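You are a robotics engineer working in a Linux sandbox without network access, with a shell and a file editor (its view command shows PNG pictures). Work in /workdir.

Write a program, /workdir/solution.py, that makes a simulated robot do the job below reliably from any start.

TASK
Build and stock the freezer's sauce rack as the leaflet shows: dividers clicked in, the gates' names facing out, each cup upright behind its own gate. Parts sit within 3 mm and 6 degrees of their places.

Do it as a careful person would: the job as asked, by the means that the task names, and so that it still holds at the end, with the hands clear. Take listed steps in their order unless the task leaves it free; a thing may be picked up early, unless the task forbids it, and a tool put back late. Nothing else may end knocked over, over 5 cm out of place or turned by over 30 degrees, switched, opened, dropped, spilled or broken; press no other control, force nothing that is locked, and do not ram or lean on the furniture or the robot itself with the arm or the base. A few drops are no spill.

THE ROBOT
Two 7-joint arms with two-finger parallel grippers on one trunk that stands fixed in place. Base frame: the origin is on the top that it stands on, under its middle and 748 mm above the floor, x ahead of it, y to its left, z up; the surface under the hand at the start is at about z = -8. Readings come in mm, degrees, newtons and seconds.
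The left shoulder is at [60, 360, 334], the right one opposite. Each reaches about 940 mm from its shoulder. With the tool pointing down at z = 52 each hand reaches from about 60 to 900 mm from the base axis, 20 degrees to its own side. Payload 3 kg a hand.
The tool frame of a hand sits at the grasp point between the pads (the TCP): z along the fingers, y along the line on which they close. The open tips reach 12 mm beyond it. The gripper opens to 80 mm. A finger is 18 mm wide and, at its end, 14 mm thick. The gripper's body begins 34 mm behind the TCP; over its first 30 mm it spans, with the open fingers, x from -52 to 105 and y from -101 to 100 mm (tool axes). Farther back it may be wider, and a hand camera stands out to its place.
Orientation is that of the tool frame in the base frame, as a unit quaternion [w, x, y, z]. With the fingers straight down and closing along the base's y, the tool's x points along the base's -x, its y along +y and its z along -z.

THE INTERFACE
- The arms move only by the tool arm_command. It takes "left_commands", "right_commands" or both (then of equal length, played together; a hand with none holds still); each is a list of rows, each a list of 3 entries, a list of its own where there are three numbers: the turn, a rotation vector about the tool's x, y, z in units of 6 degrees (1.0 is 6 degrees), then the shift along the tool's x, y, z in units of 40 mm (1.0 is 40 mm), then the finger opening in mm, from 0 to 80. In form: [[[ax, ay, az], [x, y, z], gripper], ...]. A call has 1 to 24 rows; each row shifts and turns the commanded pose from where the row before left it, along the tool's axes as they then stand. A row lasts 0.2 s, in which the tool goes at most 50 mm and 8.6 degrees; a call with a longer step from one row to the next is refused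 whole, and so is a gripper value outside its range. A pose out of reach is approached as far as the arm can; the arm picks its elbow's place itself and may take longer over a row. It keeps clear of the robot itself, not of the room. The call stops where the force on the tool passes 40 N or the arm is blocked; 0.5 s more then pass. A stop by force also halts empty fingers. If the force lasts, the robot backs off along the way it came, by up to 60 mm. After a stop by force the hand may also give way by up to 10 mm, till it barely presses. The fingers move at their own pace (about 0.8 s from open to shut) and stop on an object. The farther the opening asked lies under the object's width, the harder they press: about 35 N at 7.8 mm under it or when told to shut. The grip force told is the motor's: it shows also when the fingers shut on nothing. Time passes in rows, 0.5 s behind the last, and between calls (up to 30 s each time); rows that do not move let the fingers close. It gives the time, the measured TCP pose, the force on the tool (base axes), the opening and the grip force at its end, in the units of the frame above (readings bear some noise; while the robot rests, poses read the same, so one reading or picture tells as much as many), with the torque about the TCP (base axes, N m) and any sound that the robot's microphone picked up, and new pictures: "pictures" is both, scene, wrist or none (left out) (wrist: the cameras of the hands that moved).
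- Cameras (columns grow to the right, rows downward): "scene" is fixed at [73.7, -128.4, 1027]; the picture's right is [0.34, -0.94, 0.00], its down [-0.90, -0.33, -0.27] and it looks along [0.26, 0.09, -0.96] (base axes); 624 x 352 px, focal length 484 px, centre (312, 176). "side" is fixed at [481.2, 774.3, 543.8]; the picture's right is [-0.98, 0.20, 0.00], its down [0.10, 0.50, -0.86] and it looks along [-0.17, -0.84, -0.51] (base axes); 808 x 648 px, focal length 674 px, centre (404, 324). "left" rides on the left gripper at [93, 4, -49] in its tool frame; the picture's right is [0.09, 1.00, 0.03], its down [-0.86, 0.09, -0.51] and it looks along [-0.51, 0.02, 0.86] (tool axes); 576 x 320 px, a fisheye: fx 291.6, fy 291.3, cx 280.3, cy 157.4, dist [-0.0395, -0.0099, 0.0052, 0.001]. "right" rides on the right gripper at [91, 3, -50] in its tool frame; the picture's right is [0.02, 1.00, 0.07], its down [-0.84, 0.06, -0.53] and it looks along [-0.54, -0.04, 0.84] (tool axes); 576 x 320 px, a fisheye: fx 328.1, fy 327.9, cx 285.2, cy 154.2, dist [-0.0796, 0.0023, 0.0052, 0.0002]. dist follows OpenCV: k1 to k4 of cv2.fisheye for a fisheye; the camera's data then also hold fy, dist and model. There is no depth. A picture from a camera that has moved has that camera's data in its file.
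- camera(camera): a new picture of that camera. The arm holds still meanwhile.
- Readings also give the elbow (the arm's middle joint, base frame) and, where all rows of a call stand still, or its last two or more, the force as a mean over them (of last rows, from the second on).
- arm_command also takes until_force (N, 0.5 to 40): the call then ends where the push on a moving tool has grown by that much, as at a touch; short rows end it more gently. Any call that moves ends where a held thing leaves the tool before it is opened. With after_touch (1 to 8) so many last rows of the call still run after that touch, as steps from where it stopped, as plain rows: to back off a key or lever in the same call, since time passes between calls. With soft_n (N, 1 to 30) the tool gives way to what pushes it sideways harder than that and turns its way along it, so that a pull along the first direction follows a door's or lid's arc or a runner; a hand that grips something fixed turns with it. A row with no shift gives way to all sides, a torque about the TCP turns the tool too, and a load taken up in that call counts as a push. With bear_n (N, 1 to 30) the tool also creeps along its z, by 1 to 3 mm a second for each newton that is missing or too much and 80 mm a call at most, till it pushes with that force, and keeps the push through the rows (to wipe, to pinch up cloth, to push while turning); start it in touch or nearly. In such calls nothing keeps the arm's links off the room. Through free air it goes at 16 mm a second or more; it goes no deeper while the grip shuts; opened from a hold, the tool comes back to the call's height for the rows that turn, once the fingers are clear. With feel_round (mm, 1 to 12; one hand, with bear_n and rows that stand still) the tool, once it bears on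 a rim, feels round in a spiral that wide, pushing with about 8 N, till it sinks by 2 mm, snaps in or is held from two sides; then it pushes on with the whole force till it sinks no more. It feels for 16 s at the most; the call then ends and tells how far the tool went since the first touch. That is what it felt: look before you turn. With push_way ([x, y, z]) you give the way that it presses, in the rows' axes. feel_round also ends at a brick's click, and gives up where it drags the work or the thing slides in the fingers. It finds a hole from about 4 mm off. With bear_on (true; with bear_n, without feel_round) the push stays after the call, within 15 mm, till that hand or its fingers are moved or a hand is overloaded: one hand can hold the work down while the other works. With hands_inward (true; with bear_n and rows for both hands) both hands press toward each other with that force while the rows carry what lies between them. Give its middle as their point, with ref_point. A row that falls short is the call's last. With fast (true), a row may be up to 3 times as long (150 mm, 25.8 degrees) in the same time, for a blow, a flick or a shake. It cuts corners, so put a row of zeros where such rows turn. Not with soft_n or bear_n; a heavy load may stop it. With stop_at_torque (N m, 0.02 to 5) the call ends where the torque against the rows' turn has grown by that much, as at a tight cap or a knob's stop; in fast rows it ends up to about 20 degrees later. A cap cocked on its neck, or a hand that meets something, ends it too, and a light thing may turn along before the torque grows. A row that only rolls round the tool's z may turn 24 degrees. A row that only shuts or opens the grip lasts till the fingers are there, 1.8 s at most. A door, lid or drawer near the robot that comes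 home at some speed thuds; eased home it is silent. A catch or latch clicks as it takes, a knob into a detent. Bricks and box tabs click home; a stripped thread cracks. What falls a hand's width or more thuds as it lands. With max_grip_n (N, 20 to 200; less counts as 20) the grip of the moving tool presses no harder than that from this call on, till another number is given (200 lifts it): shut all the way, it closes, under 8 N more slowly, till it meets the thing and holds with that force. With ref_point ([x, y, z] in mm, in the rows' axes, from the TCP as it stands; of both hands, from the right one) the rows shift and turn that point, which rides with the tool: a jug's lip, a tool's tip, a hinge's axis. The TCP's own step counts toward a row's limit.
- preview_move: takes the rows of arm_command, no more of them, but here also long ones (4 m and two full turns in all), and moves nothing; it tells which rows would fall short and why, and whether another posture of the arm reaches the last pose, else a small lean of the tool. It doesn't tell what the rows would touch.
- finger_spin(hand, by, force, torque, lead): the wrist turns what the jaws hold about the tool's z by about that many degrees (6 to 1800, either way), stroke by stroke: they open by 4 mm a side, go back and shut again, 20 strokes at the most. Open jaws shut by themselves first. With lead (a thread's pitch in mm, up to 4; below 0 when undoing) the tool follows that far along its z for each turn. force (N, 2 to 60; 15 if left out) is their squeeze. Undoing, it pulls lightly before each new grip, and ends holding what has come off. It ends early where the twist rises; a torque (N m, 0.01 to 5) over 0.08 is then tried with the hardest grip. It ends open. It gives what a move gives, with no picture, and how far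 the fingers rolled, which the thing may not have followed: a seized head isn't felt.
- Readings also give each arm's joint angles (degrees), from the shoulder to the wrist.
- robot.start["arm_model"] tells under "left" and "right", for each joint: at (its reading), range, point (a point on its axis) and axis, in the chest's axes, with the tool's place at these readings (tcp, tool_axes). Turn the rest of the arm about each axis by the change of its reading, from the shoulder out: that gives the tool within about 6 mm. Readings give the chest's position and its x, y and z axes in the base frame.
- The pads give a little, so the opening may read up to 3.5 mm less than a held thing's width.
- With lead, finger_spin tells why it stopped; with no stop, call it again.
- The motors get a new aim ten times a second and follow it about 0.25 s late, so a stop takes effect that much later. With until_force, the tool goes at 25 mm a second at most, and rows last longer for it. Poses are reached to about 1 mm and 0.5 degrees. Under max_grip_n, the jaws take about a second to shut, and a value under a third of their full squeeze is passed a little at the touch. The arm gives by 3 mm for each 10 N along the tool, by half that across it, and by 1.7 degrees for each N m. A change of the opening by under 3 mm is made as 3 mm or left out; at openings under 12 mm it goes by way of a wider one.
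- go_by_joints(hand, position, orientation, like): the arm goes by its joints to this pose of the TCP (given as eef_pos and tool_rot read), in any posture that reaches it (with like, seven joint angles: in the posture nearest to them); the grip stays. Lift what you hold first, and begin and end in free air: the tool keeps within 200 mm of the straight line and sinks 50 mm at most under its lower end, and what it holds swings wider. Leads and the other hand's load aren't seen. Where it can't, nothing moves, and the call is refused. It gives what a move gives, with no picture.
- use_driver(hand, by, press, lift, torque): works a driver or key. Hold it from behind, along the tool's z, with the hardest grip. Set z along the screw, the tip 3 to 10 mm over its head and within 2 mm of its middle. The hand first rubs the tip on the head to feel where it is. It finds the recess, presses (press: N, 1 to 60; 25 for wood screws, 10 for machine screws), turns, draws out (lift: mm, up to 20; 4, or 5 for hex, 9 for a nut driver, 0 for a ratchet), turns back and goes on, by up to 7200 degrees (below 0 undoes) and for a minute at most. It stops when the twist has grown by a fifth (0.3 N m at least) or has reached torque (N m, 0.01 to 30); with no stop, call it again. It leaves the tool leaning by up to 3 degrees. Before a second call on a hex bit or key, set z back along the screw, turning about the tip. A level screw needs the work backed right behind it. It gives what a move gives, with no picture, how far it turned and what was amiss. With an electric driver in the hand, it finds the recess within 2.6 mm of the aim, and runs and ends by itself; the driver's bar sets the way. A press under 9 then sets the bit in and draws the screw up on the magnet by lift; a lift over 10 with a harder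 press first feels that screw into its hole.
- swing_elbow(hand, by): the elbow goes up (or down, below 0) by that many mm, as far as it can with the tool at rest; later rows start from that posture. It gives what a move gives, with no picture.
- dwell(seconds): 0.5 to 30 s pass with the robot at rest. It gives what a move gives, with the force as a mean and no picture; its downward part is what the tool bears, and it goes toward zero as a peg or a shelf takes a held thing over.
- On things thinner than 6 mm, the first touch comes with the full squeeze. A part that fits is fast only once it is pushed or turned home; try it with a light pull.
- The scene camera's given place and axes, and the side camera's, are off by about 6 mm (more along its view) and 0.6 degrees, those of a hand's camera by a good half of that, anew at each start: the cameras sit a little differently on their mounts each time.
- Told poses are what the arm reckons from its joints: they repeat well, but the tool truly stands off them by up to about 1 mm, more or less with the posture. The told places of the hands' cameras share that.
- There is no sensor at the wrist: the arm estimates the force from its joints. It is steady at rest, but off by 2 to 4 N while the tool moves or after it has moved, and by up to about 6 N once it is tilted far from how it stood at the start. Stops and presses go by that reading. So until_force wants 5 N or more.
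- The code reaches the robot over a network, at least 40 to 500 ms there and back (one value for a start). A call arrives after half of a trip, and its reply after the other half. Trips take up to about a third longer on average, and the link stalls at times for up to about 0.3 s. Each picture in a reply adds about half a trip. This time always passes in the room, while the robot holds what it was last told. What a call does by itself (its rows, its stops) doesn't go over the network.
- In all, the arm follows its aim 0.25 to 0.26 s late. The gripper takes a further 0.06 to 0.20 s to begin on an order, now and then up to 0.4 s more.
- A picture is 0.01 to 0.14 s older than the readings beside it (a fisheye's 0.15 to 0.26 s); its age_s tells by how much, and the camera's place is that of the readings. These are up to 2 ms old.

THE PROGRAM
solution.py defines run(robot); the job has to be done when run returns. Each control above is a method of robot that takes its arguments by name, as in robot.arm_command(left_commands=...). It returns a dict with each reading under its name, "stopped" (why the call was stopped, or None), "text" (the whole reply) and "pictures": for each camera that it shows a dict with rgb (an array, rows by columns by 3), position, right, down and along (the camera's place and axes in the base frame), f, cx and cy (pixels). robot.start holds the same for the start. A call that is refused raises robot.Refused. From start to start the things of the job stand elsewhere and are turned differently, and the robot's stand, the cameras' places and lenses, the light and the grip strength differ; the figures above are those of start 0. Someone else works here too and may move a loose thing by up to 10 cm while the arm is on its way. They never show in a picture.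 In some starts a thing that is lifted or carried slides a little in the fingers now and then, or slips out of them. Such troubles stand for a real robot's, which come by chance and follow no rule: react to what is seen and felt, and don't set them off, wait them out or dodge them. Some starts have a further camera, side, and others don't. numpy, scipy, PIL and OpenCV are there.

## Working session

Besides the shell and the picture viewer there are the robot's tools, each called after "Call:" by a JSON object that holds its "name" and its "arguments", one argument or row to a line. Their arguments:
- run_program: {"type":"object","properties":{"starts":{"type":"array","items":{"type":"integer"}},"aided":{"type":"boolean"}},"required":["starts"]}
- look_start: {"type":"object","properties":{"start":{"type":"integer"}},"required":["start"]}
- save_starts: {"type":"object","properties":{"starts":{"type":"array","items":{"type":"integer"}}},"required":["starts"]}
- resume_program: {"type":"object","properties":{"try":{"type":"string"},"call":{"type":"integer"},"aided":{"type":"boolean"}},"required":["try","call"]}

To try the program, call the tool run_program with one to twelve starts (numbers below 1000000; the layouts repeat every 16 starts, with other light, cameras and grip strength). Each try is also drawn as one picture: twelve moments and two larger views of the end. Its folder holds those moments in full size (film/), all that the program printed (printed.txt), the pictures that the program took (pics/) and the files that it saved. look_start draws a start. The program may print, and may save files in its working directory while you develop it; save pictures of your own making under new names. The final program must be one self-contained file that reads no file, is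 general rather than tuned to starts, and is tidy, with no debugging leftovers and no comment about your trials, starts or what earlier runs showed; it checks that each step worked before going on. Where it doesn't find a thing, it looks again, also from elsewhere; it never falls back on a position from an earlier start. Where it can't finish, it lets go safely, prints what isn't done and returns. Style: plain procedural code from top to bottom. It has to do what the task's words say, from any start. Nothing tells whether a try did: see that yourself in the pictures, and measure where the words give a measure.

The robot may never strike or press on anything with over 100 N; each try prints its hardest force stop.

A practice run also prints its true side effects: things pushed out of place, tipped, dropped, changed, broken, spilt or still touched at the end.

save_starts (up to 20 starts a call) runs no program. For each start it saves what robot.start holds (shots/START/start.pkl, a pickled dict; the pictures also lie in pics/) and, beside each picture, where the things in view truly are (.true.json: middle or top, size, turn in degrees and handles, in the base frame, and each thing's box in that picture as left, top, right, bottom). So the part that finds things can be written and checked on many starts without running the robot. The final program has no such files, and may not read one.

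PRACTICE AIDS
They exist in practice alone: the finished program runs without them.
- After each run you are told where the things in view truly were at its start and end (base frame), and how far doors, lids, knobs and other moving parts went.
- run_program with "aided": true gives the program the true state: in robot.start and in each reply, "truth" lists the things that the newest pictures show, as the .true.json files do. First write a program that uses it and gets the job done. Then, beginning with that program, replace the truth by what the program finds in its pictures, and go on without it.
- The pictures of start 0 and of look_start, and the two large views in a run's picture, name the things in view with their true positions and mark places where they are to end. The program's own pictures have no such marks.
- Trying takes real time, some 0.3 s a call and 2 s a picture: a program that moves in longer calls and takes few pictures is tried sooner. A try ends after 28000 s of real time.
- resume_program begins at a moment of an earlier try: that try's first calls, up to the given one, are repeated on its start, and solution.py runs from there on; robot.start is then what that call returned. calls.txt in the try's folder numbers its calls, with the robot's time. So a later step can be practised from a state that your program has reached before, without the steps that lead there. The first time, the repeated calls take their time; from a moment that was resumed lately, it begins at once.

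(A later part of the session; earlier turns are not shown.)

```bash
cd /workdir && wc -l src/*.py && cat src/p0_head.py src/p1_cam.py src/p2_arm.py
```

```text
   32 src/aided_find.py
   48 src/dev.py
  102 src/p0_head.py
   68 src/p1_cam.py
  277 src/p2_arm.py
  120 src/p3_plate.py
   70 src/p3b_leaflet.py
  272 src/p4_find.py
  366 src/p5_job.py
   10 src/setup.py
 1365 total
"""Builds and stocks the sauce rack: dividers, gates, back stops, then cups.

Lengths are in mm, angles in degrees. The rack's measures below are nominal; the true ones are these
times the scale that is measured on the plate's slots.
"""
from collections import Counter

import cv2
import numpy as np
from scipy.optimize import least_squares, minimize
from scipy.spatial.transform import Rotation

HANDS = ("left", "right")
SIDE = {"left": 1, "right": -1}
OTHER = {"left": "right", "right": "left"}
UP = np.array([0.0, 0.0, 1.0])

# The plate's frame: origin in the middle gate's slot, u toward the back, v to the left.
LANE = 63.0
CROSS_SLOTS_U = (0.0, 61.0, 116.4, 171.8)
DIVIDER_SLOTS_U = (26.7, 160.3)
CUPS_U = (30.5, 85.9, 141.3)
SLOTS = np.array([[u, v * LANE, 0] for u in CROSS_SLOTS_U for v in (1, 0, -1)]
                 + [[u, v * LANE, 0] for u in DIVIDER_SLOTS_U for v in (1.5, 0.5, -0.5, -1.5)])
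SLOT_YAWS = np.array([90] * 12 + [0] * 8)
PLATE_THICKNESS = 13.3

# Length and height (without the tab) of the flat parts.
PANEL = {"divider": (200.5, 30.5), "gate": (51.5, 31.3), "stop": (51.5, 45.7)}
WALL, FOOT, TAB, TAB_LENGTH, BEVEL = 3.9, 9.5, 9.5, 26.0, 9.0
TAB_PLACE = {"divider": 66.8, "gate": 0.0, "stop": 0.0}
SAUCES = ("red", "yellow", "green")
DIVIDER_PITCH = 44.0
CUP_RADIUS, CUP_HEIGHT, LID_HEIGHT, LABEL_RADIUS = 26.7, 40.0, 6.0, 21.2

# The arm: links in their own frames, the joint ranges that are used, and the signs of the mirrored readings.
UPPER_ARM, FOREARM, WRIST = np.array([[82.5, 0, 316], [-82.5, 0, 384], [-88, 0, 207]])
JOINT_MIN = np.array([-164, -99, -164, 6, -112, -33, -209])
JOINT_MAX = np.array([164, 99, 164, 174, 112, 179, 119])
REST = np.array([-8.0, -28, 0, 140, 0, 68, -8])
JOINT_SIGN = {"left": np.array([-1, 1, -1, 1, -1, 1, -1]), "right": np.ones(7)}
FINGER_TIP, FINGER_WIDTH = 12.0, 18.0

state = {}


class Unfinished(Exception):
    """A step that could not be done."""


# ---------------------------------------------------------------- geometry

def turn(axis, degrees):
    """Rotation matrices about axis 0, 1 or 2."""
    angle = np.radians(degrees)
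    i, j = (axis + 1) % 3, (axis + 2) % 3
    matrix = np.zeros(np.shape(angle) + (3, 3))
    matrix[..., axis, axis] = 1
    matrix[..., i, i] = matrix[..., j, j] = np.cos(angle)
    matrix[..., j, i] = np.sin(angle)
    matrix[..., i, j] = -np.sin(angle)
    return matrix


def norm(vectors):
    return np.linalg.norm(vectors, axis=-1)


def wrap(degrees, period=360):
    return (degrees + period / 2) % period - period / 2


def heading(yaw):
    return turn(2, yaw)[..., 0]


def yaw_of(vector):
    return np.degrees(np.arctan2(vector[1], vector[0]))


def tool_down(yaw, lean=0.0):
    """The tool with its fingers down, leaning toward the heading along which its camera looks."""
    return turn(2, yaw) @ turn(1, 180.0 - lean)


def upright(yaw):
    """The axes of a part that stands along a heading."""
    return turn(2, yaw) @ turn(0, 90)


def stands(axes):
    return axes[..., 2, 1] > 0.975


def on_plate(u, v, height=0.0):
    return state["origin"] + state["scale"] * turn(2, state["yaw"]) @ [u, v, height]


def table_z():
    return state["origin"][2] - state["scale"] * PLATE_THICKNESS


# ---------------------------------------------------------------- cameras

def lens_gain(view, angle):
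    return np.polyval([*view["dist"][::-1], 1], angle ** 2)


def project(view, points):
    """Pixels of points that are given in the base frame."""
    local = (points - view["position"]) @ view["axes"].T
    radius = np.hypot(local[..., 0], local[..., 1]) + 1e-9
    angle = np.minimum(np.arctan2(radius, local[..., 2]), 1.5)
    spread = (angle * lens_gain(view, angle) if view.get("model") == "fisheye" else np.tan(angle)) / radius
    return [view["cx"], view["cy"]] + local[..., :2] * spread[..., None] * [view["f"], view.get("fy", view["f"])]


def unproject(view, pixels, z):
    """The points at height z that these pixels show."""
    flat = (pixels - [view["cx"], view["cy"]]) / [view["f"], view.get("fy", view["f"])]
    radius = norm(flat)[..., None] + 1e-9
    angle = np.arctan(radius)
    if view.get("model") == "fisheye":
        for _ in range(15):
            angle = radius / lens_gain(view, angle)
    rays = np.concatenate([flat / radius * np.sin(angle), np.cos(angle)], -1) @ view["axes"]
    return view["position"] + rays * (z - view["position"][2]) / rays[..., 2:]


def in_picture(view, pixels):
    """Which pixels lie in the picture and not on the fingers."""
    return cv2.remap(view["clear"], pixels.astype(np.float32), None, cv2.INTER_NEAREST) > 0


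def colours_at(view, points):
    """The picture's colours at a two-dimensional array of points."""
    pixels = project(view, points).astype(np.float32)
    return cv2.remap(view["rgb"], pixels, None, cv2.INTER_LINEAR, borderMode=cv2.BORDER_REPLICATE)


def level_grid(middle, half_x, half_y, step):
    x, y = np.meshgrid(np.arange(-half_x, half_x + step / 2, step),
                       np.arange(-half_y, half_y + step / 2, step), indexing="ij")
    return middle + np.stack([x, y, np.zeros_like(x)], -1)


def remount(view, error):
    """The view with its camera shifted (error[:3]) and turned (error[3:]) in its own axes."""
    axes = Rotation.from_rotvec(error[3:], degrees=True).as_matrix().T @ view["axes"]
    return dict(view, position=view["position"] + error[:3] @ view["axes"], axes=axes)


def as_view(hand, picture):
    view = remount(dict(picture, camera=hand, rgb=picture["rgb"].astype(np.float32),
                        position=np.array(picture["position"], float),
                        axes=np.array([picture["right"], picture["down"], picture["along"]], float),
                        clear=np.ones(picture["rgb"].shape[:2], np.uint8)), state["mount"][hand])
    position, axes = measured_pose(hand)
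    for side in (1, -1):
        for out, ahead in ((7, 3), (16, -14)):
            finger = project(view, position + axes @ [0, side * (opening(hand) / 2 + out), ahead])
            cv2.circle(view["clear"], finger.astype(int).tolist(), 45, 0, -1)
    return view


def take_view(robot, hand):
    robot.dwell(seconds=0.5)
    return as_view(hand, robot.camera(camera=hand)["pictures"][hand])


# ---------------------------------------------------------------- the arms' model

def link_frames(hand, joints):
    """Origin and axes of shoulder, upper arm, elbow, wrist and tool."""
    q = np.moveaxis(joints * JOINT_SIGN[hand], -1, 0)
    shoulder = state["shoulder"][hand]
    first = turn(2, q[0])
    upper = first @ turn(1, q[1]) @ turn(2, q[2])
    elbow = shoulder + upper @ UPPER_ARM
    lower = upper @ turn(1, q[3])
    wrist = elbow + lower @ FOREARM
    rolled = lower @ turn(2, q[4])
    bent = rolled @ turn(1, q[5])
    return [(shoulder, first), (shoulder, upper), (elbow, lower), (wrist, rolled),
            (wrist + bent @ WRIST, bent @ turn(2, q[6]))]


def postures(hand, position, axes):
    """All joint angles that give a tool pose, in small steps of the last joint."""
    last = np.arange(JOINT_MIN[6], JOINT_MAX[6], 2.0) * JOINT_SIGN[hand][6]
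    q7 = np.tile(last, 2)
    bent = axes @ turn(2, -q7)
    span = position - bent @ WRIST - state["shoulder"][hand]
    a, b = norm(UPPER_ARM), norm(FOREARM)
    offset = np.arctan2(UPPER_ARM[0], UPPER_ARM[2]) - np.arctan2(FOREARM[0], FOREARM[2])
    with np.errstate(invalid="ignore"):
        q4 = np.degrees(np.arccos((norm(span) ** 2 - a * a - b * b) / (2 * a * b)) + offset)
        before = turn(1, -q4) @ UPPER_ARM + FOREARM
        after = np.einsum("nij,ni->nj", bent, span)
        q5 = np.degrees(np.arcsin(-after[:, 1] / before[:, 0]))
        q5[len(last):] = wrap(180 - q5[len(last):])
        q6 = wrap(np.degrees(np.arctan2(before[:, 0] * np.cos(np.radians(q5)), before[:, 2])
                             - np.arctan2(after[:, 0], after[:, 2])))
        upper = bent @ turn(1, -q6) @ turn(2, -q5) @ turn(1, -q4)
        found = []
        for sign in (1, -1):
            first_three = np.degrees([np.arctan2(sign * upper[:, 1, 2], sign * upper[:, 0, 2]),
                                      sign * np.arccos(upper[:, 2, 2]),
                                      np.arctan2(sign * upper[:, 2, 1], -sign * upper[:, 2, 0])])
            found.append(np.column_stack([*first_three, q4, q5, q6, q7]) * JOINT_SIGN[hand])
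    joints = np.vstack(found)
    return joints[joint_margins(joints).min(1) > 2.5]


def joint_margins(joints):
    return np.minimum(joints - JOINT_MIN, JOINT_MAX - joints)


def awkwardness(joints):
    """Grows near the joints' ends and as the elbow or forearm rolls out of the arm's plane."""
    tight = np.maximum(0, 1 - joint_margins(joints) / [40, 40, 40, 12, 15, 18, 30])
    return 20 * (tight ** 2).sum(-1) + (joints / 90) ** 2 @ [2, 8, 5, 0, 4, 0, 0]


# Spheres (link, centre, radius) that cover the right arm; the outer ones are those of wrist and hand.
SPHERES = ([(0, (0, y, 0), 66) for y in (-55, 55)] + [(1, (0, 0, z), 60) for z in (130, 220)]
           + [(2, (0, y, 0), 66) for y in (-45, 45)]
           + [(3, centre, 58) for centre in ((0, 0, -290), (0, 20, -200), (0, 65, -100), (0, 70, 0), (0, 0, 0))]
           + [(4, (0, 0, z), 50) for z in (-235, -180, -130)] + [(4, (42, y, -130), 32) for y in (-42, 42)]
           + [(4, (0, y, -62), 36) for y in (-72, -36, 0, 36, 72)] + [(4, (-30, 0, -70), 28)]
           + [(4, (93, 0, -58), 24), (4, (0, -35, -8), 20), (4, (0, 35, -8), 20)])
RADII = np.array([radius for _, _, radius in SPHERES])
OUTER = np.array([link == 4 or link == 3 and centre[2] == 0 for link, centre, _ in SPHERES])


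def sphere_centres(hand, joints):
    frames = link_frames(hand, joints)
    mirror = np.array([1, -SIDE[hand], 1])
    return np.stack([frames[link][0] + frames[link][1] @ (mirror * centre) for link, centre, _ in SPHERES], -2)


def gap_to_post(points, top, radius):
    offset = points - top
    offset[..., 2] = np.maximum(offset[..., 2], 0)
    return norm(offset) - radius


def clearance(hand, joints, travelling=True):
    """How far postures stay from the room, the leaflet and the robot; travelling, also from the work."""
    centres, radii, outer = sphere_centres(hand, joints), RADII, OUTER
    if travelling:
        position, axes = link_frames(hand, joints)[4]
        load = position[:, None] + state["load"][hand] @ np.swapaxes(axes, 1, 2)
        centres = np.concatenate([centres, load], 1)
        radii = np.r_[RADII, np.zeros(load.shape[1])]
        outer = np.r_[OUTER, np.ones(load.shape[1], bool)]
    other = sphere_centres(OTHER[hand], REST)
    gaps = [gap_to_leaflet(centres) - 5, 680 - np.abs(centres[..., 1]), centres[..., 0] + 140,
            gap_to_post(centres, [15, 0, 80], 65), gap_to_post(centres, [-30, 0, 900], 40),
            gap_to_post(centres, state["shoulder"][OTHER[hand]], 80),
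            (norm(centres[:, :, None] - other) - RADII).min(-1) - 31]
    if travelling:
        gaps.append(centres[..., 2] - state["clutter_z"])
    gap = (np.minimum.reduce(gaps) - radii).min(-1)
    own = np.minimum(gap_to_post(centres[:, outer], state["shoulder"][hand], 70),
                     (norm(centres[:, outer, None] - centres[:, None, :4]) - RADII[:4]).min(-1) - 10)
    return np.minimum(gap, (own - radii[outer]).min(-1))


def gap_to_leaflet(points):
    """The distance to the leaflet or to the wall behind it."""
    foot, yaw, slope, width = state["leaflet"]
    x, y, z = np.moveaxis((points - foot) @ turn(2, yaw), -1, 0)
    before = np.maximum(z * np.cos(slope) - x * np.sin(slope), z - 0.72 * width * np.sin(slope))
    return np.minimum(np.hypot(np.maximum(before, 0), np.maximum(np.abs(y) - width / 2, 0)), 220 - x)


def free_legs(hand, starts, ends, least):
    """Which straight joint moves keep that much clearance."""
    starts, ends = np.broadcast_arrays(np.atleast_2d(starts), np.atleast_2d(ends))
    free = np.ones(len(starts), bool)
    for part in (1, 0.5, 0.25, 0.75, *np.arange(0.03, 1, 0.06)):
        if free.any():
            free[free] = clearance(hand, starts[free] + part * (ends - starts)[free]) >= least
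    return free


def joint_route(hand, start, goal):
    """Postures to pass on the way to the goal, the goal included; None where no way is found."""
    least = min(0, clearance(hand, np.array([start, goal])).min() - 2)
    if free_legs(hand, start, goal, least)[0]:
        return [goal]
    random = np.random.default_rng(0)
    for spread in (10, 20, 40):
        vias = start + random.uniform(0, 1, (500, 1)) * (goal - start) + random.normal(0, spread, (500, 7))
        vias = np.clip(vias, JOINT_MIN + 4, JOINT_MAX - 4)
        vias = vias[link_frames(hand, vias)[4][1][:, 2, 2] < -0.75]
        vias = vias[np.argsort(norm(vias - start) + norm(vias - goal))]
        first, last = free_legs(hand, start, vias, least), free_legs(hand, goal, vias, least)
        if (first & last).any():
            return [vias[first & last][0], goal]
        for via in vias[first][:30]:
            onward = vias[last][free_legs(hand, via, vias[last], least)]
            if len(onward):
                return [via, onward[0], goal]
    return None


def ranked_ways(options):
    """Options (cost, hand, high pose, low pose or None) with the arm's cost and a posture added, best first."""
    ways = []
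    for extra, hand, high, low in options:
        joints, costs = usable_postures(hand, high, True)
        if low is not None and len(joints):
            below, below_costs = usable_postures(hand, low, False)
            change = joints[:, None] - below
            change[..., 0] += 0.9 * change[..., 2]
            change[..., 2] *= 0.3
            costs = costs + (below_costs + (norm(change) / 30) ** 4).min(1, initial=np.inf)
        costs = costs + norm(joints - joint_angles(hand)) / 100
        for branch in (joints[:, 4] < -70, np.abs(joints[:, 4]) <= 70, joints[:, 4] > 70):
            if branch.any() and costs[branch].min() < 150:
                ways.append((extra + costs[branch].min(), hand, high, low, joints[branch][costs[branch].argmin()]))
    return sorted(ways, key=lambda way: way[0])


def usable_postures(hand, pose, travelling):
    joints = postures(hand, *pose)
    gaps = clearance(hand, joints, travelling)
    costs = awkwardness(joints) + 0.4 * np.maximum(0, 25 - gaps)
    return joints[gaps > 0], costs[gaps > 0]


# ---------------------------------------------------------------- moving

def joint_angles(hand):
    return np.array(state["reading"][hand + "_joint angles"], float)


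def measured_pose(hand):
    w, x, y, z = state["reading"][hand + "_tool_rot"]
    return np.array(state["reading"][hand + "_eef_pos"], float), Rotation.from_quat([x, y, z, w]).as_matrix()


def opening(hand):
    return state["reading"][hand + "_opening"]


def rows_between(start, goal, grip, step):
    shift = goal[0] - start[0]
    spin = Rotation.from_matrix(start[1].T @ goal[1]).as_rotvec(degrees=True)
    count = int(max(1, np.ceil(norm(shift) / step), np.ceil(norm(spin) / 6)))
    rows = []
    for index in range(count):
        axes = start[1] @ Rotation.from_rotvec(spin * index / count, degrees=True).as_matrix()
        rows.append([(spin / count / 6).tolist(), (shift @ axes / count / 40).tolist(), float(grip)])
    return rows


def move(robot, hand, position=None, axes=None, grip=None, step=20, **options):
    """Moves the tool in a straight line, step mm a row. Tells whether it went without a stop."""
    start = state["aim"][hand]
    goal = (start[0] if position is None else position, start[1] if axes is None else axes)
    if grip is not None:
        state["grip"][hand] = grip
    rows = rows_between(start, goal, state["grip"][hand], step)
    for first in range(0, len(rows), 24):
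        state["reading"] = robot.arm_command(**{hand + "_commands": rows[first:first + 24]}, **options)
        state["heard"] += str(state["reading"].get("heard", ""))
        if state["reading"]["stopped"] or "out of reach" in state["reading"]["text"]:
            state["aim"][hand] = measured_pose(hand)
            return False
    state["aim"][hand] = goal
    return True


def go_to_posture(robot, hand, joints):
    position, axes = link_frames(hand, joints)[4]
    x, y, z, w = Rotation.from_matrix(axes).as_quat().tolist()
    state["reading"] = robot.go_by_joints(hand=hand, position=position.tolist(), orientation=[w, x, y, z],
                                          like=joints.tolist())
    arrived = not state["reading"]["stopped"] and norm(measured_pose(hand)[0] - position) < 4
    state["aim"][hand] = (position, axes) if arrived else measured_pose(hand)
    return arrived


def travel(robot, hand, goal):
    """Brings the arm to a posture, in pieces along which the tool goes nearly straight."""
    here = joint_angles(hand)
    route = joint_route(hand, here, goal)
    if route is None:
        return False
    while route:
        track = link_frames(hand, np.linspace(here, route[0], 9))[4][0]
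        bulge = norm(track - np.linspace(track[0], track[-1], 9)).max()
        if bulge < 120 and track[:, 2].min() > track[[0, -1], 2].min() - 30:
            try:
                if not go_to_posture(robot, hand, route[0]):
                    return False
                here = route.pop(0)
                continue
            except robot.Refused:
                if norm(route[0] - here) < 15:
                    return False
        route.insert(0, (here + route[0]) / 2)
    return True


def approach(robot, ways, grip=None):
    """Goes to the high pose of the first way whose low pose the arm can go on to; gives its hand and poses."""
    tried = []
    for _, hand, high, low, joints in ways:
        if tried.count(hand) == 5:
            continue
        tried.append(hand)
        park(robot, OTHER[hand])
        if grip not in (None, state["grip"][hand]):
            move(robot, hand, grip=grip)
        if not travel(robot, hand, joints):
            continue
        if low is None or "short" not in robot.preview_move(
                **{hand + "_commands": rows_between(high, low, state["grip"][hand], 20)})["text"]:
            return hand, high, low
    return None


def park(robot, hand):
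    if np.abs(joint_angles(hand) - REST).max() > 5 and not travel(robot, hand, REST):
        raise Unfinished(f"the {hand} arm can't get out of the way")


def view_pose(hand, target, distance, yaw, slant):
    """The tool pose from which the hand's camera sees a target along a heading, slant degrees off the vertical."""
    place, along = state["camera_on_tool"][hand]
    axes = tool_down(yaw, slant - np.degrees(np.arctan2(-along[0], along[2])))
    return target - axes @ (place + distance * along), axes


def look(robot, hands, target, distance, yaw, slant):
    """A list with a view of the target along about this heading; an empty one where no hand gets there."""
    options = [(back / 8 + steeper + abs(aside) / 2, hand,
                view_pose(hand, target, distance + back, yaw + aside, slant - steeper), None)
               for hand in hands for aside in (0, -25, 25) for back in (0, 50, 100) for steeper in (0, 8)]
    chosen = approach(robot, ranked_ways(options), None if state["held"] else 80)
    return [take_view(robot, chosen[0])] if chosen else []
```

```bash
cd /workdir && cat src/p4_find.py
```

```text
# ---------------------------------------------------------------- finding parts by their outlines
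#
# A part is a dict with kind, colour, position and axes; y points to its top. A cup's origin is the middle of its
# lid. A flat part's is the middle of its foot, with x along it and z out of the face that bears the name.
# A cup is known by its label, or (as shape "tub") by the sauce under the lid.

# How strongly a pixel has a colour: the least of these weighted sums of its log red, green and blue.
TINTS = {"red": [(1, -1, 0)], "yellow": [(1.8, 0, -1.4), (-0.4, 2.2, -1.4)], "green": [(-1.5, 1.5, 0)],
         "black": [(-0.8, 0, 0), (0, -0.8, 0)], "white": [(-0.6, 0, 1.5)]}


def tub_radius(depth):
    return 25.0 - 0.1 * depth


def over_tab(kind, x):
    return np.abs(np.abs(x) - TAB_PLACE[kind]) < TAB_LENGTH / 2


def outline(shape, count):
    """Points and tangents, count on each of the outline's four sides, and half the thickness at each."""
    part = (np.arange(4 * count) + 0.5) / count
    if shape == "cup":
        return LABEL_RADIUS * heading(90 * part), heading(90 * part + 90), np.zeros(len(part))
    if shape == "tub":
        right = [(16, -CUP_HEIGHT), (tub_radius(38), -38), (tub_radius(12), -12), (20, -LID_HEIGHT)]
    else:
        length, height = PANEL[shape]
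        half, bevel = length / 2, BEVEL * (shape == "divider")
        right = [(half - 2, 0), (half, 3), (half, height - bevel), (half - bevel - 2, height)]
    corners = np.array([(x, y, 0) for x, y in right] + [(-x, y, 0) for x, y in right[::-1]])
    side = part.astype(int)
    spans = corners[2 * side] - corners[2 * side - 1]
    points = corners[2 * side - 1] + spans * (part - side)[:, None]
    half_thickness = np.where(side == 0, FOOT, WALL) / 2
    if shape == "tub":
        bulge = np.sqrt(np.abs(tub_radius(-points[:, 1]) ** 2 - points[:, 0] ** 2))
        points[:, 2], half_thickness = bulge * (side == 2), bulge * (side == 0)
    return points, spans / norm(spans)[:, None], half_thickness


def outline_steps(view, image, shape, positions, axes, reach, count):
    """For many poses, by how much an image is higher just inside the outline than just outside; and where it shows."""
    points, tangents, half_thickness = outline(shape, count)
    sight = view["position"] - positions
    if shape == "cup":
        axes = axes @ turn(0, -90)
    elif shape == "tub":
        x, _, z = np.einsum("ni,nij->jn", sight, axes)
        axes = axes @ turn(1, np.degrees(np.arctan2(x, z)))
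    else:
        bare_tab = over_tab(shape, points[:, 0]) & (points[:, 1] == 0) & ~stands(axes)[:, None]
        points = points - bare_tab[..., None] * [0, TAB, 0]
    points = state["scale"] * points
    camera = np.einsum("ni,nij->nj", sight, axes)[:, None]
    outward = np.cross(tangents, camera - points) * np.sign(camera[..., 2:])
    outward /= norm(outward)[..., None] + 1e-9
    edge = points + outward * np.abs(outward[..., 2:]) * half_thickness[:, None]
    pixels = [project(view, positions[:, None] + (edge + way * outward) @ np.swapaxes(axes, 1, 2)).astype(np.float32)
              for way in (-reach, reach)]
    inner, outer = [cv2.remap(image, side, None, cv2.INTER_LINEAR) for side in pixels]
    return inner - outer, in_picture(view, pixels[0]) & in_picture(view, pixels[1])


def tint(view, colour):
    return (np.log(view["rgb"] + 12) @ np.float32(TINTS[colour]).T).min(-1)


def likeness(views, shape, colour, positions, axes, reach=2.0, count=5, contrast=0.35):
    """How well poses fit the views, up to 1. What no view shows of an outline counts as 0.25."""
    total, seen = np.zeros((2, len(positions), 4))
    for view in views:
        image = tint(view, colour)
        for first in range(0, len(positions), 4000):
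            some = np.s_[first:first + 4000]
            steps, shown = outline_steps(view, image, shape, positions[some], axes[some], reach, count)
            total[some] += (np.tanh(steps / contrast) * shown).reshape(-1, 4, count).mean(-1)
            seen[some] += shown.reshape(-1, 4, count).mean(-1)
    missing = np.maximum(0, np.clip(len(views), 1, 2) - seen)
    sides = (total + 0.25 * missing) / (seen + missing)
    if shape == "divider":
        return sides @ [0.15, 0.15, 0.35, 0.15] + 0.2 * sides[:, ::2].min(-1)
    return 0.7 * sides.mean(-1) + 0.3 * sides.min(-1)


def sharpness(views, kind, positions, axes):
    """How exactly poses lie on the views' edges."""
    total = np.zeros(len(positions))
    for view in views:
        steps, shown = outline_steps(view, view["rgb"], kind, positions, axes, 0.7, 18)
        pieces = norm((steps * shown[..., None]).reshape(len(positions), 12, -1, 3).mean(-2))
        total = total + np.sqrt(pieces + 10).mean(-1)
    return total


def climb(score, positions, axes, shift, spin, rounds=10):
    """Improves poses by ever smaller random shifts and spins in their own axes; gives them with their scores."""
    random = np.random.default_rng(0)
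    rows = np.arange(len(positions))
    for size in np.geomspace(1, 0.1, rounds):
        steps = size * random.normal(size=(len(positions), 60, 6))
        steps[:, 0] = 0
        shifted = positions[:, None] + (steps[..., :3] * shift) @ np.swapaxes(axes, 1, 2)
        spins = Rotation.from_rotvec((steps[..., 3:] * spin).reshape(-1, 3), degrees=True).as_matrix()
        spun = axes[:, None] @ spins.reshape(len(positions), -1, 3, 3)
        scores = score(shifted.reshape(-1, 3), spun.reshape(-1, 3, 3)).reshape(len(positions), -1)
        best = scores.argmax(1)
        positions, axes = shifted[rows, best], spun[rows, best]
    return positions, axes, scores.max(1)


def best_apart(positions, scores, gap, most):
    """Indices of the best scores, no two of them nearer together than gap."""
    chosen, left = [], np.argsort(-scores)
    while len(left) and len(chosen) < most:
        chosen.append(left[0])
        left = left[norm(positions[left] - positions[left[0]]) > gap]
    return chosen


def spot_standing(views, kind, colour, spots):
    """The parts of a kind and colour that stand near any of these spots, the clearest first."""
    height = table_z() + state["scale"] * (CUP_HEIGHT if kind == "cup" else PLATE_THICKNESS)
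    positions = np.column_stack([spots[:, :2], np.full(len(spots), height)])
    axes = upright(np.random.default_rng(0).uniform(-90, 90, len(spots)))
    rough = best_apart(positions, likeness(views, kind, colour, positions, axes, 4, 3), 15, 60)
    positions, axes = positions[rough], axes[rough]
    shift, spin = ((5, 0, 5), 0) if kind == "cup" else ((PANEL[kind][0] / 7, 0, 4), (0, 5, 0))
    for _ in range(2):
        positions, axes, scores = climb(lambda *poses: likeness(views, kind, colour, *poses),
                                        positions, axes, shift, spin, 6)
    return [dict(kind=kind, colour=colour, position=positions[index], axes=axes[index], score=scores[index])
            for index in best_apart(positions, scores, 35, 9)]


def spot_anyhow(views, shape, colour, middle, half):
    """Position, axes and score of the best fit round a point, however the part lies."""
    random = np.random.default_rng(0)
    spots = table_spots(middle, half, half / 170)
    spots[:, 2] = table_z() + random.uniform(0, 60, len(spots))
    glow = np.zeros(len(spots))
    for view in views:
        image = tint(view, colour)
        image = np.maximum(image - cv2.blur(image, (150, 150)), 0) * view["clear"]
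        columns, rows = np.clip(project(view, spots).astype(int), 0, np.array(image.shape[::-1]) - 1).T
        glow += np.sqrt(cv2.GaussianBlur(image, None, 5)[rows, columns])
    centres = np.repeat(spots[np.argsort(-glow)[:4000]], 60, axis=0)
    yaw, tilt, spin = random.uniform(0, 1, (3, len(centres)))
    axes = turn(2, 360 * yaw) @ turn(0, 90 * tilt ** 3) @ turn(2, 360 * spin) @ turn(0, 90 * (shape == "cup"))
    positions = centres - state["scale"] * axes[:, :, 1] * outline(shape, 1)[0][::2, 1].mean()
    scores = likeness(views, shape, colour, positions, axes, 4, 3)
    size = 3 if shape == "divider" else 1
    for most in (80, 30, 10):
        best = best_apart(positions, scores, 8, most)
        positions, axes, scores = climb(lambda *poses: likeness(views, shape, colour, *poses, 2.5, 7),
                                        positions[best], axes[best], (3 * size, 3, 3), (10, 8 / size, 8 / size), 7)
    return dict(position=positions[scores.argmax()], axes=axes[scores.argmax()], score=scores.max(), shape=shape)


def sharpen(views, part):
    """The part with its pose fitted closely to the edges in these views."""
    shape, pose = part.get("shape", part["kind"]), (part["position"][None], part["axes"][None])
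    if not stands(part["axes"]) or part["kind"] == "cup":
        freedom = ((1.5, 0, 1.5), 0) if stands(part["axes"]) else (1, (3, 1.5, 1.5))
        positions, axes, _ = climb(lambda *poses: likeness(views, shape, part["colour"], *poses, 2, 12, 1),
                                   *pose, *freedom, 20)
    else:
        positions, axes, _ = climb(lambda *poses: sharpness(views, shape, *poses),
                                   *pose, (1.5, 0.5, 0.7), (0, 75 / PANEL[shape][0], 0), 12)
    return dict(part, position=positions[0], axes=axes[0])


def name_evidence(views, gate):
    """Above 0 where the views show print on the gate's face toward its z, or none on the other; else below."""
    evidence = 0
    for view in views:
        sight = view["position"] - gate["position"]
        facing = sight @ gate["axes"][:, 2] / norm(sight)
        face = level_grid(np.array([0, 17, np.sign(facing) * WALL / 2]), 21, 9, 0.5)
        face = gate["position"] + state["scale"] * face @ gate["axes"].T
        if abs(facing) > 0.22 and in_picture(view, project(view, face)).all():
            grey = np.log(colours_at(view, face).mean(-1) + 12)
            strokes = cv2.GaussianBlur(grey, None, 2, sigmaY=0.8) - cv2.GaussianBlur(grey, None, 2, sigmaY=8)
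            evidence += facing * np.log(strokes.std() / 0.045)
    return evidence


def face_by_name(robot, views, gate):
    """Turns the gate's axes so that z comes out of the face with the name."""
    outward = yaw_of(gate["axes"][:, 2] * np.sign(gate["axes"][0, 2]))
    for turned in (0, 180, 30, -30):
        if abs(name_evidence(views, gate)) > 0.6:
            break
        views = views + look(robot, HANDS, gate["position"] + 15 * UP, 190, outward + turned, 35)
    if name_evidence(views, gate) < 0:
        gate["axes"] = gate["axes"] @ turn(1, 180)


def table_spots(middle, half, step):
    """Spots round a point that are clear of the leaflet and the arms' feet."""
    spots = level_grid(np.r_[middle[:2], 0], half, half, step).reshape(-1, 3)
    feet = np.minimum(*[gap_to_post(spots, state["shoulder"][hand], 90) for hand in HANDS])
    return spots[(gap_to_leaflet(spots) > 0) & (feet > 0)]


def survey(robot, wanted, aside):
    """The likeliest parts, as many of each (kind, colour) as wanted, from views over the whole table."""
    found = {sort: [] for sort in wanted}
    for hand in HANDS:
        views = []
        for x, y, yaw, slant in ((260, 280, 0, 0), (440, 280, 0, 25), (380, 330, 60, 25), (380, 260, -60, 20)):
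            views += look(robot, [hand], np.array([x, SIDE[hand] * (y + aside), 0.0]), 420,
                          SIDE[hand] * (yaw + aside / 4), slant)
        spots = table_spots((370, SIDE[hand] * 310), 310, 2.5)
        for kind, colour in wanted:
            found[kind, colour] += spot_standing(views, kind, colour, spots[::2] if kind == "cup" else spots)
    return [part for sort, count in wanted.items() for part in clearest(found[sort])[:count]]


def clearest(parts):
    return sorted(parts, key=lambda part: -part["score"])


def look_round(robot, middle, wall_yaw):
    """Close views of things that stand like a wall along this yaw: from both sides and from above."""
    across = wrap(wall_yaw + 90, 180)
    hands = ["left" if middle[1] > 0 else "right"]
    return (look(robot, hands, middle, 230, across, 32) + look(robot, hands, middle, 260, wrap(across, 90), 0)
            + look(robot, HANDS, middle, 230, across + 180, 25))


def measure_dividers(robot, rough):
    """The row of dividers in their holder that the first of the rough ones belongs to."""
    best = rough[0]
    near = [part["position"] for part in rough if norm(part["position"] - best["position"]) < 150]
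    views = look_round(robot, np.mean(near, 0) + 20 * UP, yaw_of(best["axes"][:, 0]))
    best = sharpen(views, best)
    row = state["scale"] * DIVIDER_PITCH * np.arange(-3, 4)[:, None]
    scores = likeness(views, "divider", "white", best["position"] + row * best["axes"][:, 2], np.array([best["axes"]] * 7))
    first = np.convolve(scores, np.ones(4), "valid").argmax()
    if scores[first:first + 4].min() < 0.25:
        return []
    row = row[first:first + 4]
    fits = [sharpen(views, dict(best, position=best["position"] + offset * best["axes"][:, 2])) for offset in row]
    axes = Rotation.from_matrix([fit["axes"] for fit in fits]).mean().as_matrix()
    origin = np.median([fit["position"] for fit in fits] - row * axes[:, 2], axis=0)
    return [dict(best, position=origin + offset * axes[:, 2], axes=axes) for offset in row]


def measure_short_parts(robot, rough, wanted):
    """The gates and back stops in their holder."""
    places = np.array([part["position"] for part in rough])
    middle = places[np.argsort(norm(places - np.median(places, 0)))[:-1]]
    middle = (middle.min(0) + middle.max(0)) / 2
    views = look_round(robot, middle + 20 * UP, yaw_of(clearest(rough)[0]["axes"][:, 0]))
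    parts = [sharpen(views, part) for (kind, colour), count in wanted.items() if kind in ("gate", "stop")
             for part in spot_standing(views, kind, colour, table_spots(middle, 150, 1.5))[:count] if part["score"] > 0.6]
    for part in parts:
        if part["kind"] == "gate":
            face_by_name(robot, views, part)
    return parts


def find_parts(robot, seats):
    wanted = Counter((seat["kind"], seat["colour"]) for seat in seats)
    for aside in (0, 90, -90):
        rough = survey(robot, wanted, aside)
        parts = [part for part in rough if part["kind"] == "cup" and part["score"] > 0.5]
        parts += measure_short_parts(robot, [part for part in rough if part["kind"] in ("gate", "stop")], wanted)
        parts += measure_dividers(robot, [part for part in rough if part["kind"] == "divider"])
        if len(parts) == len(seats):
            return parts
    raise Unfinished("not all parts were found")
```

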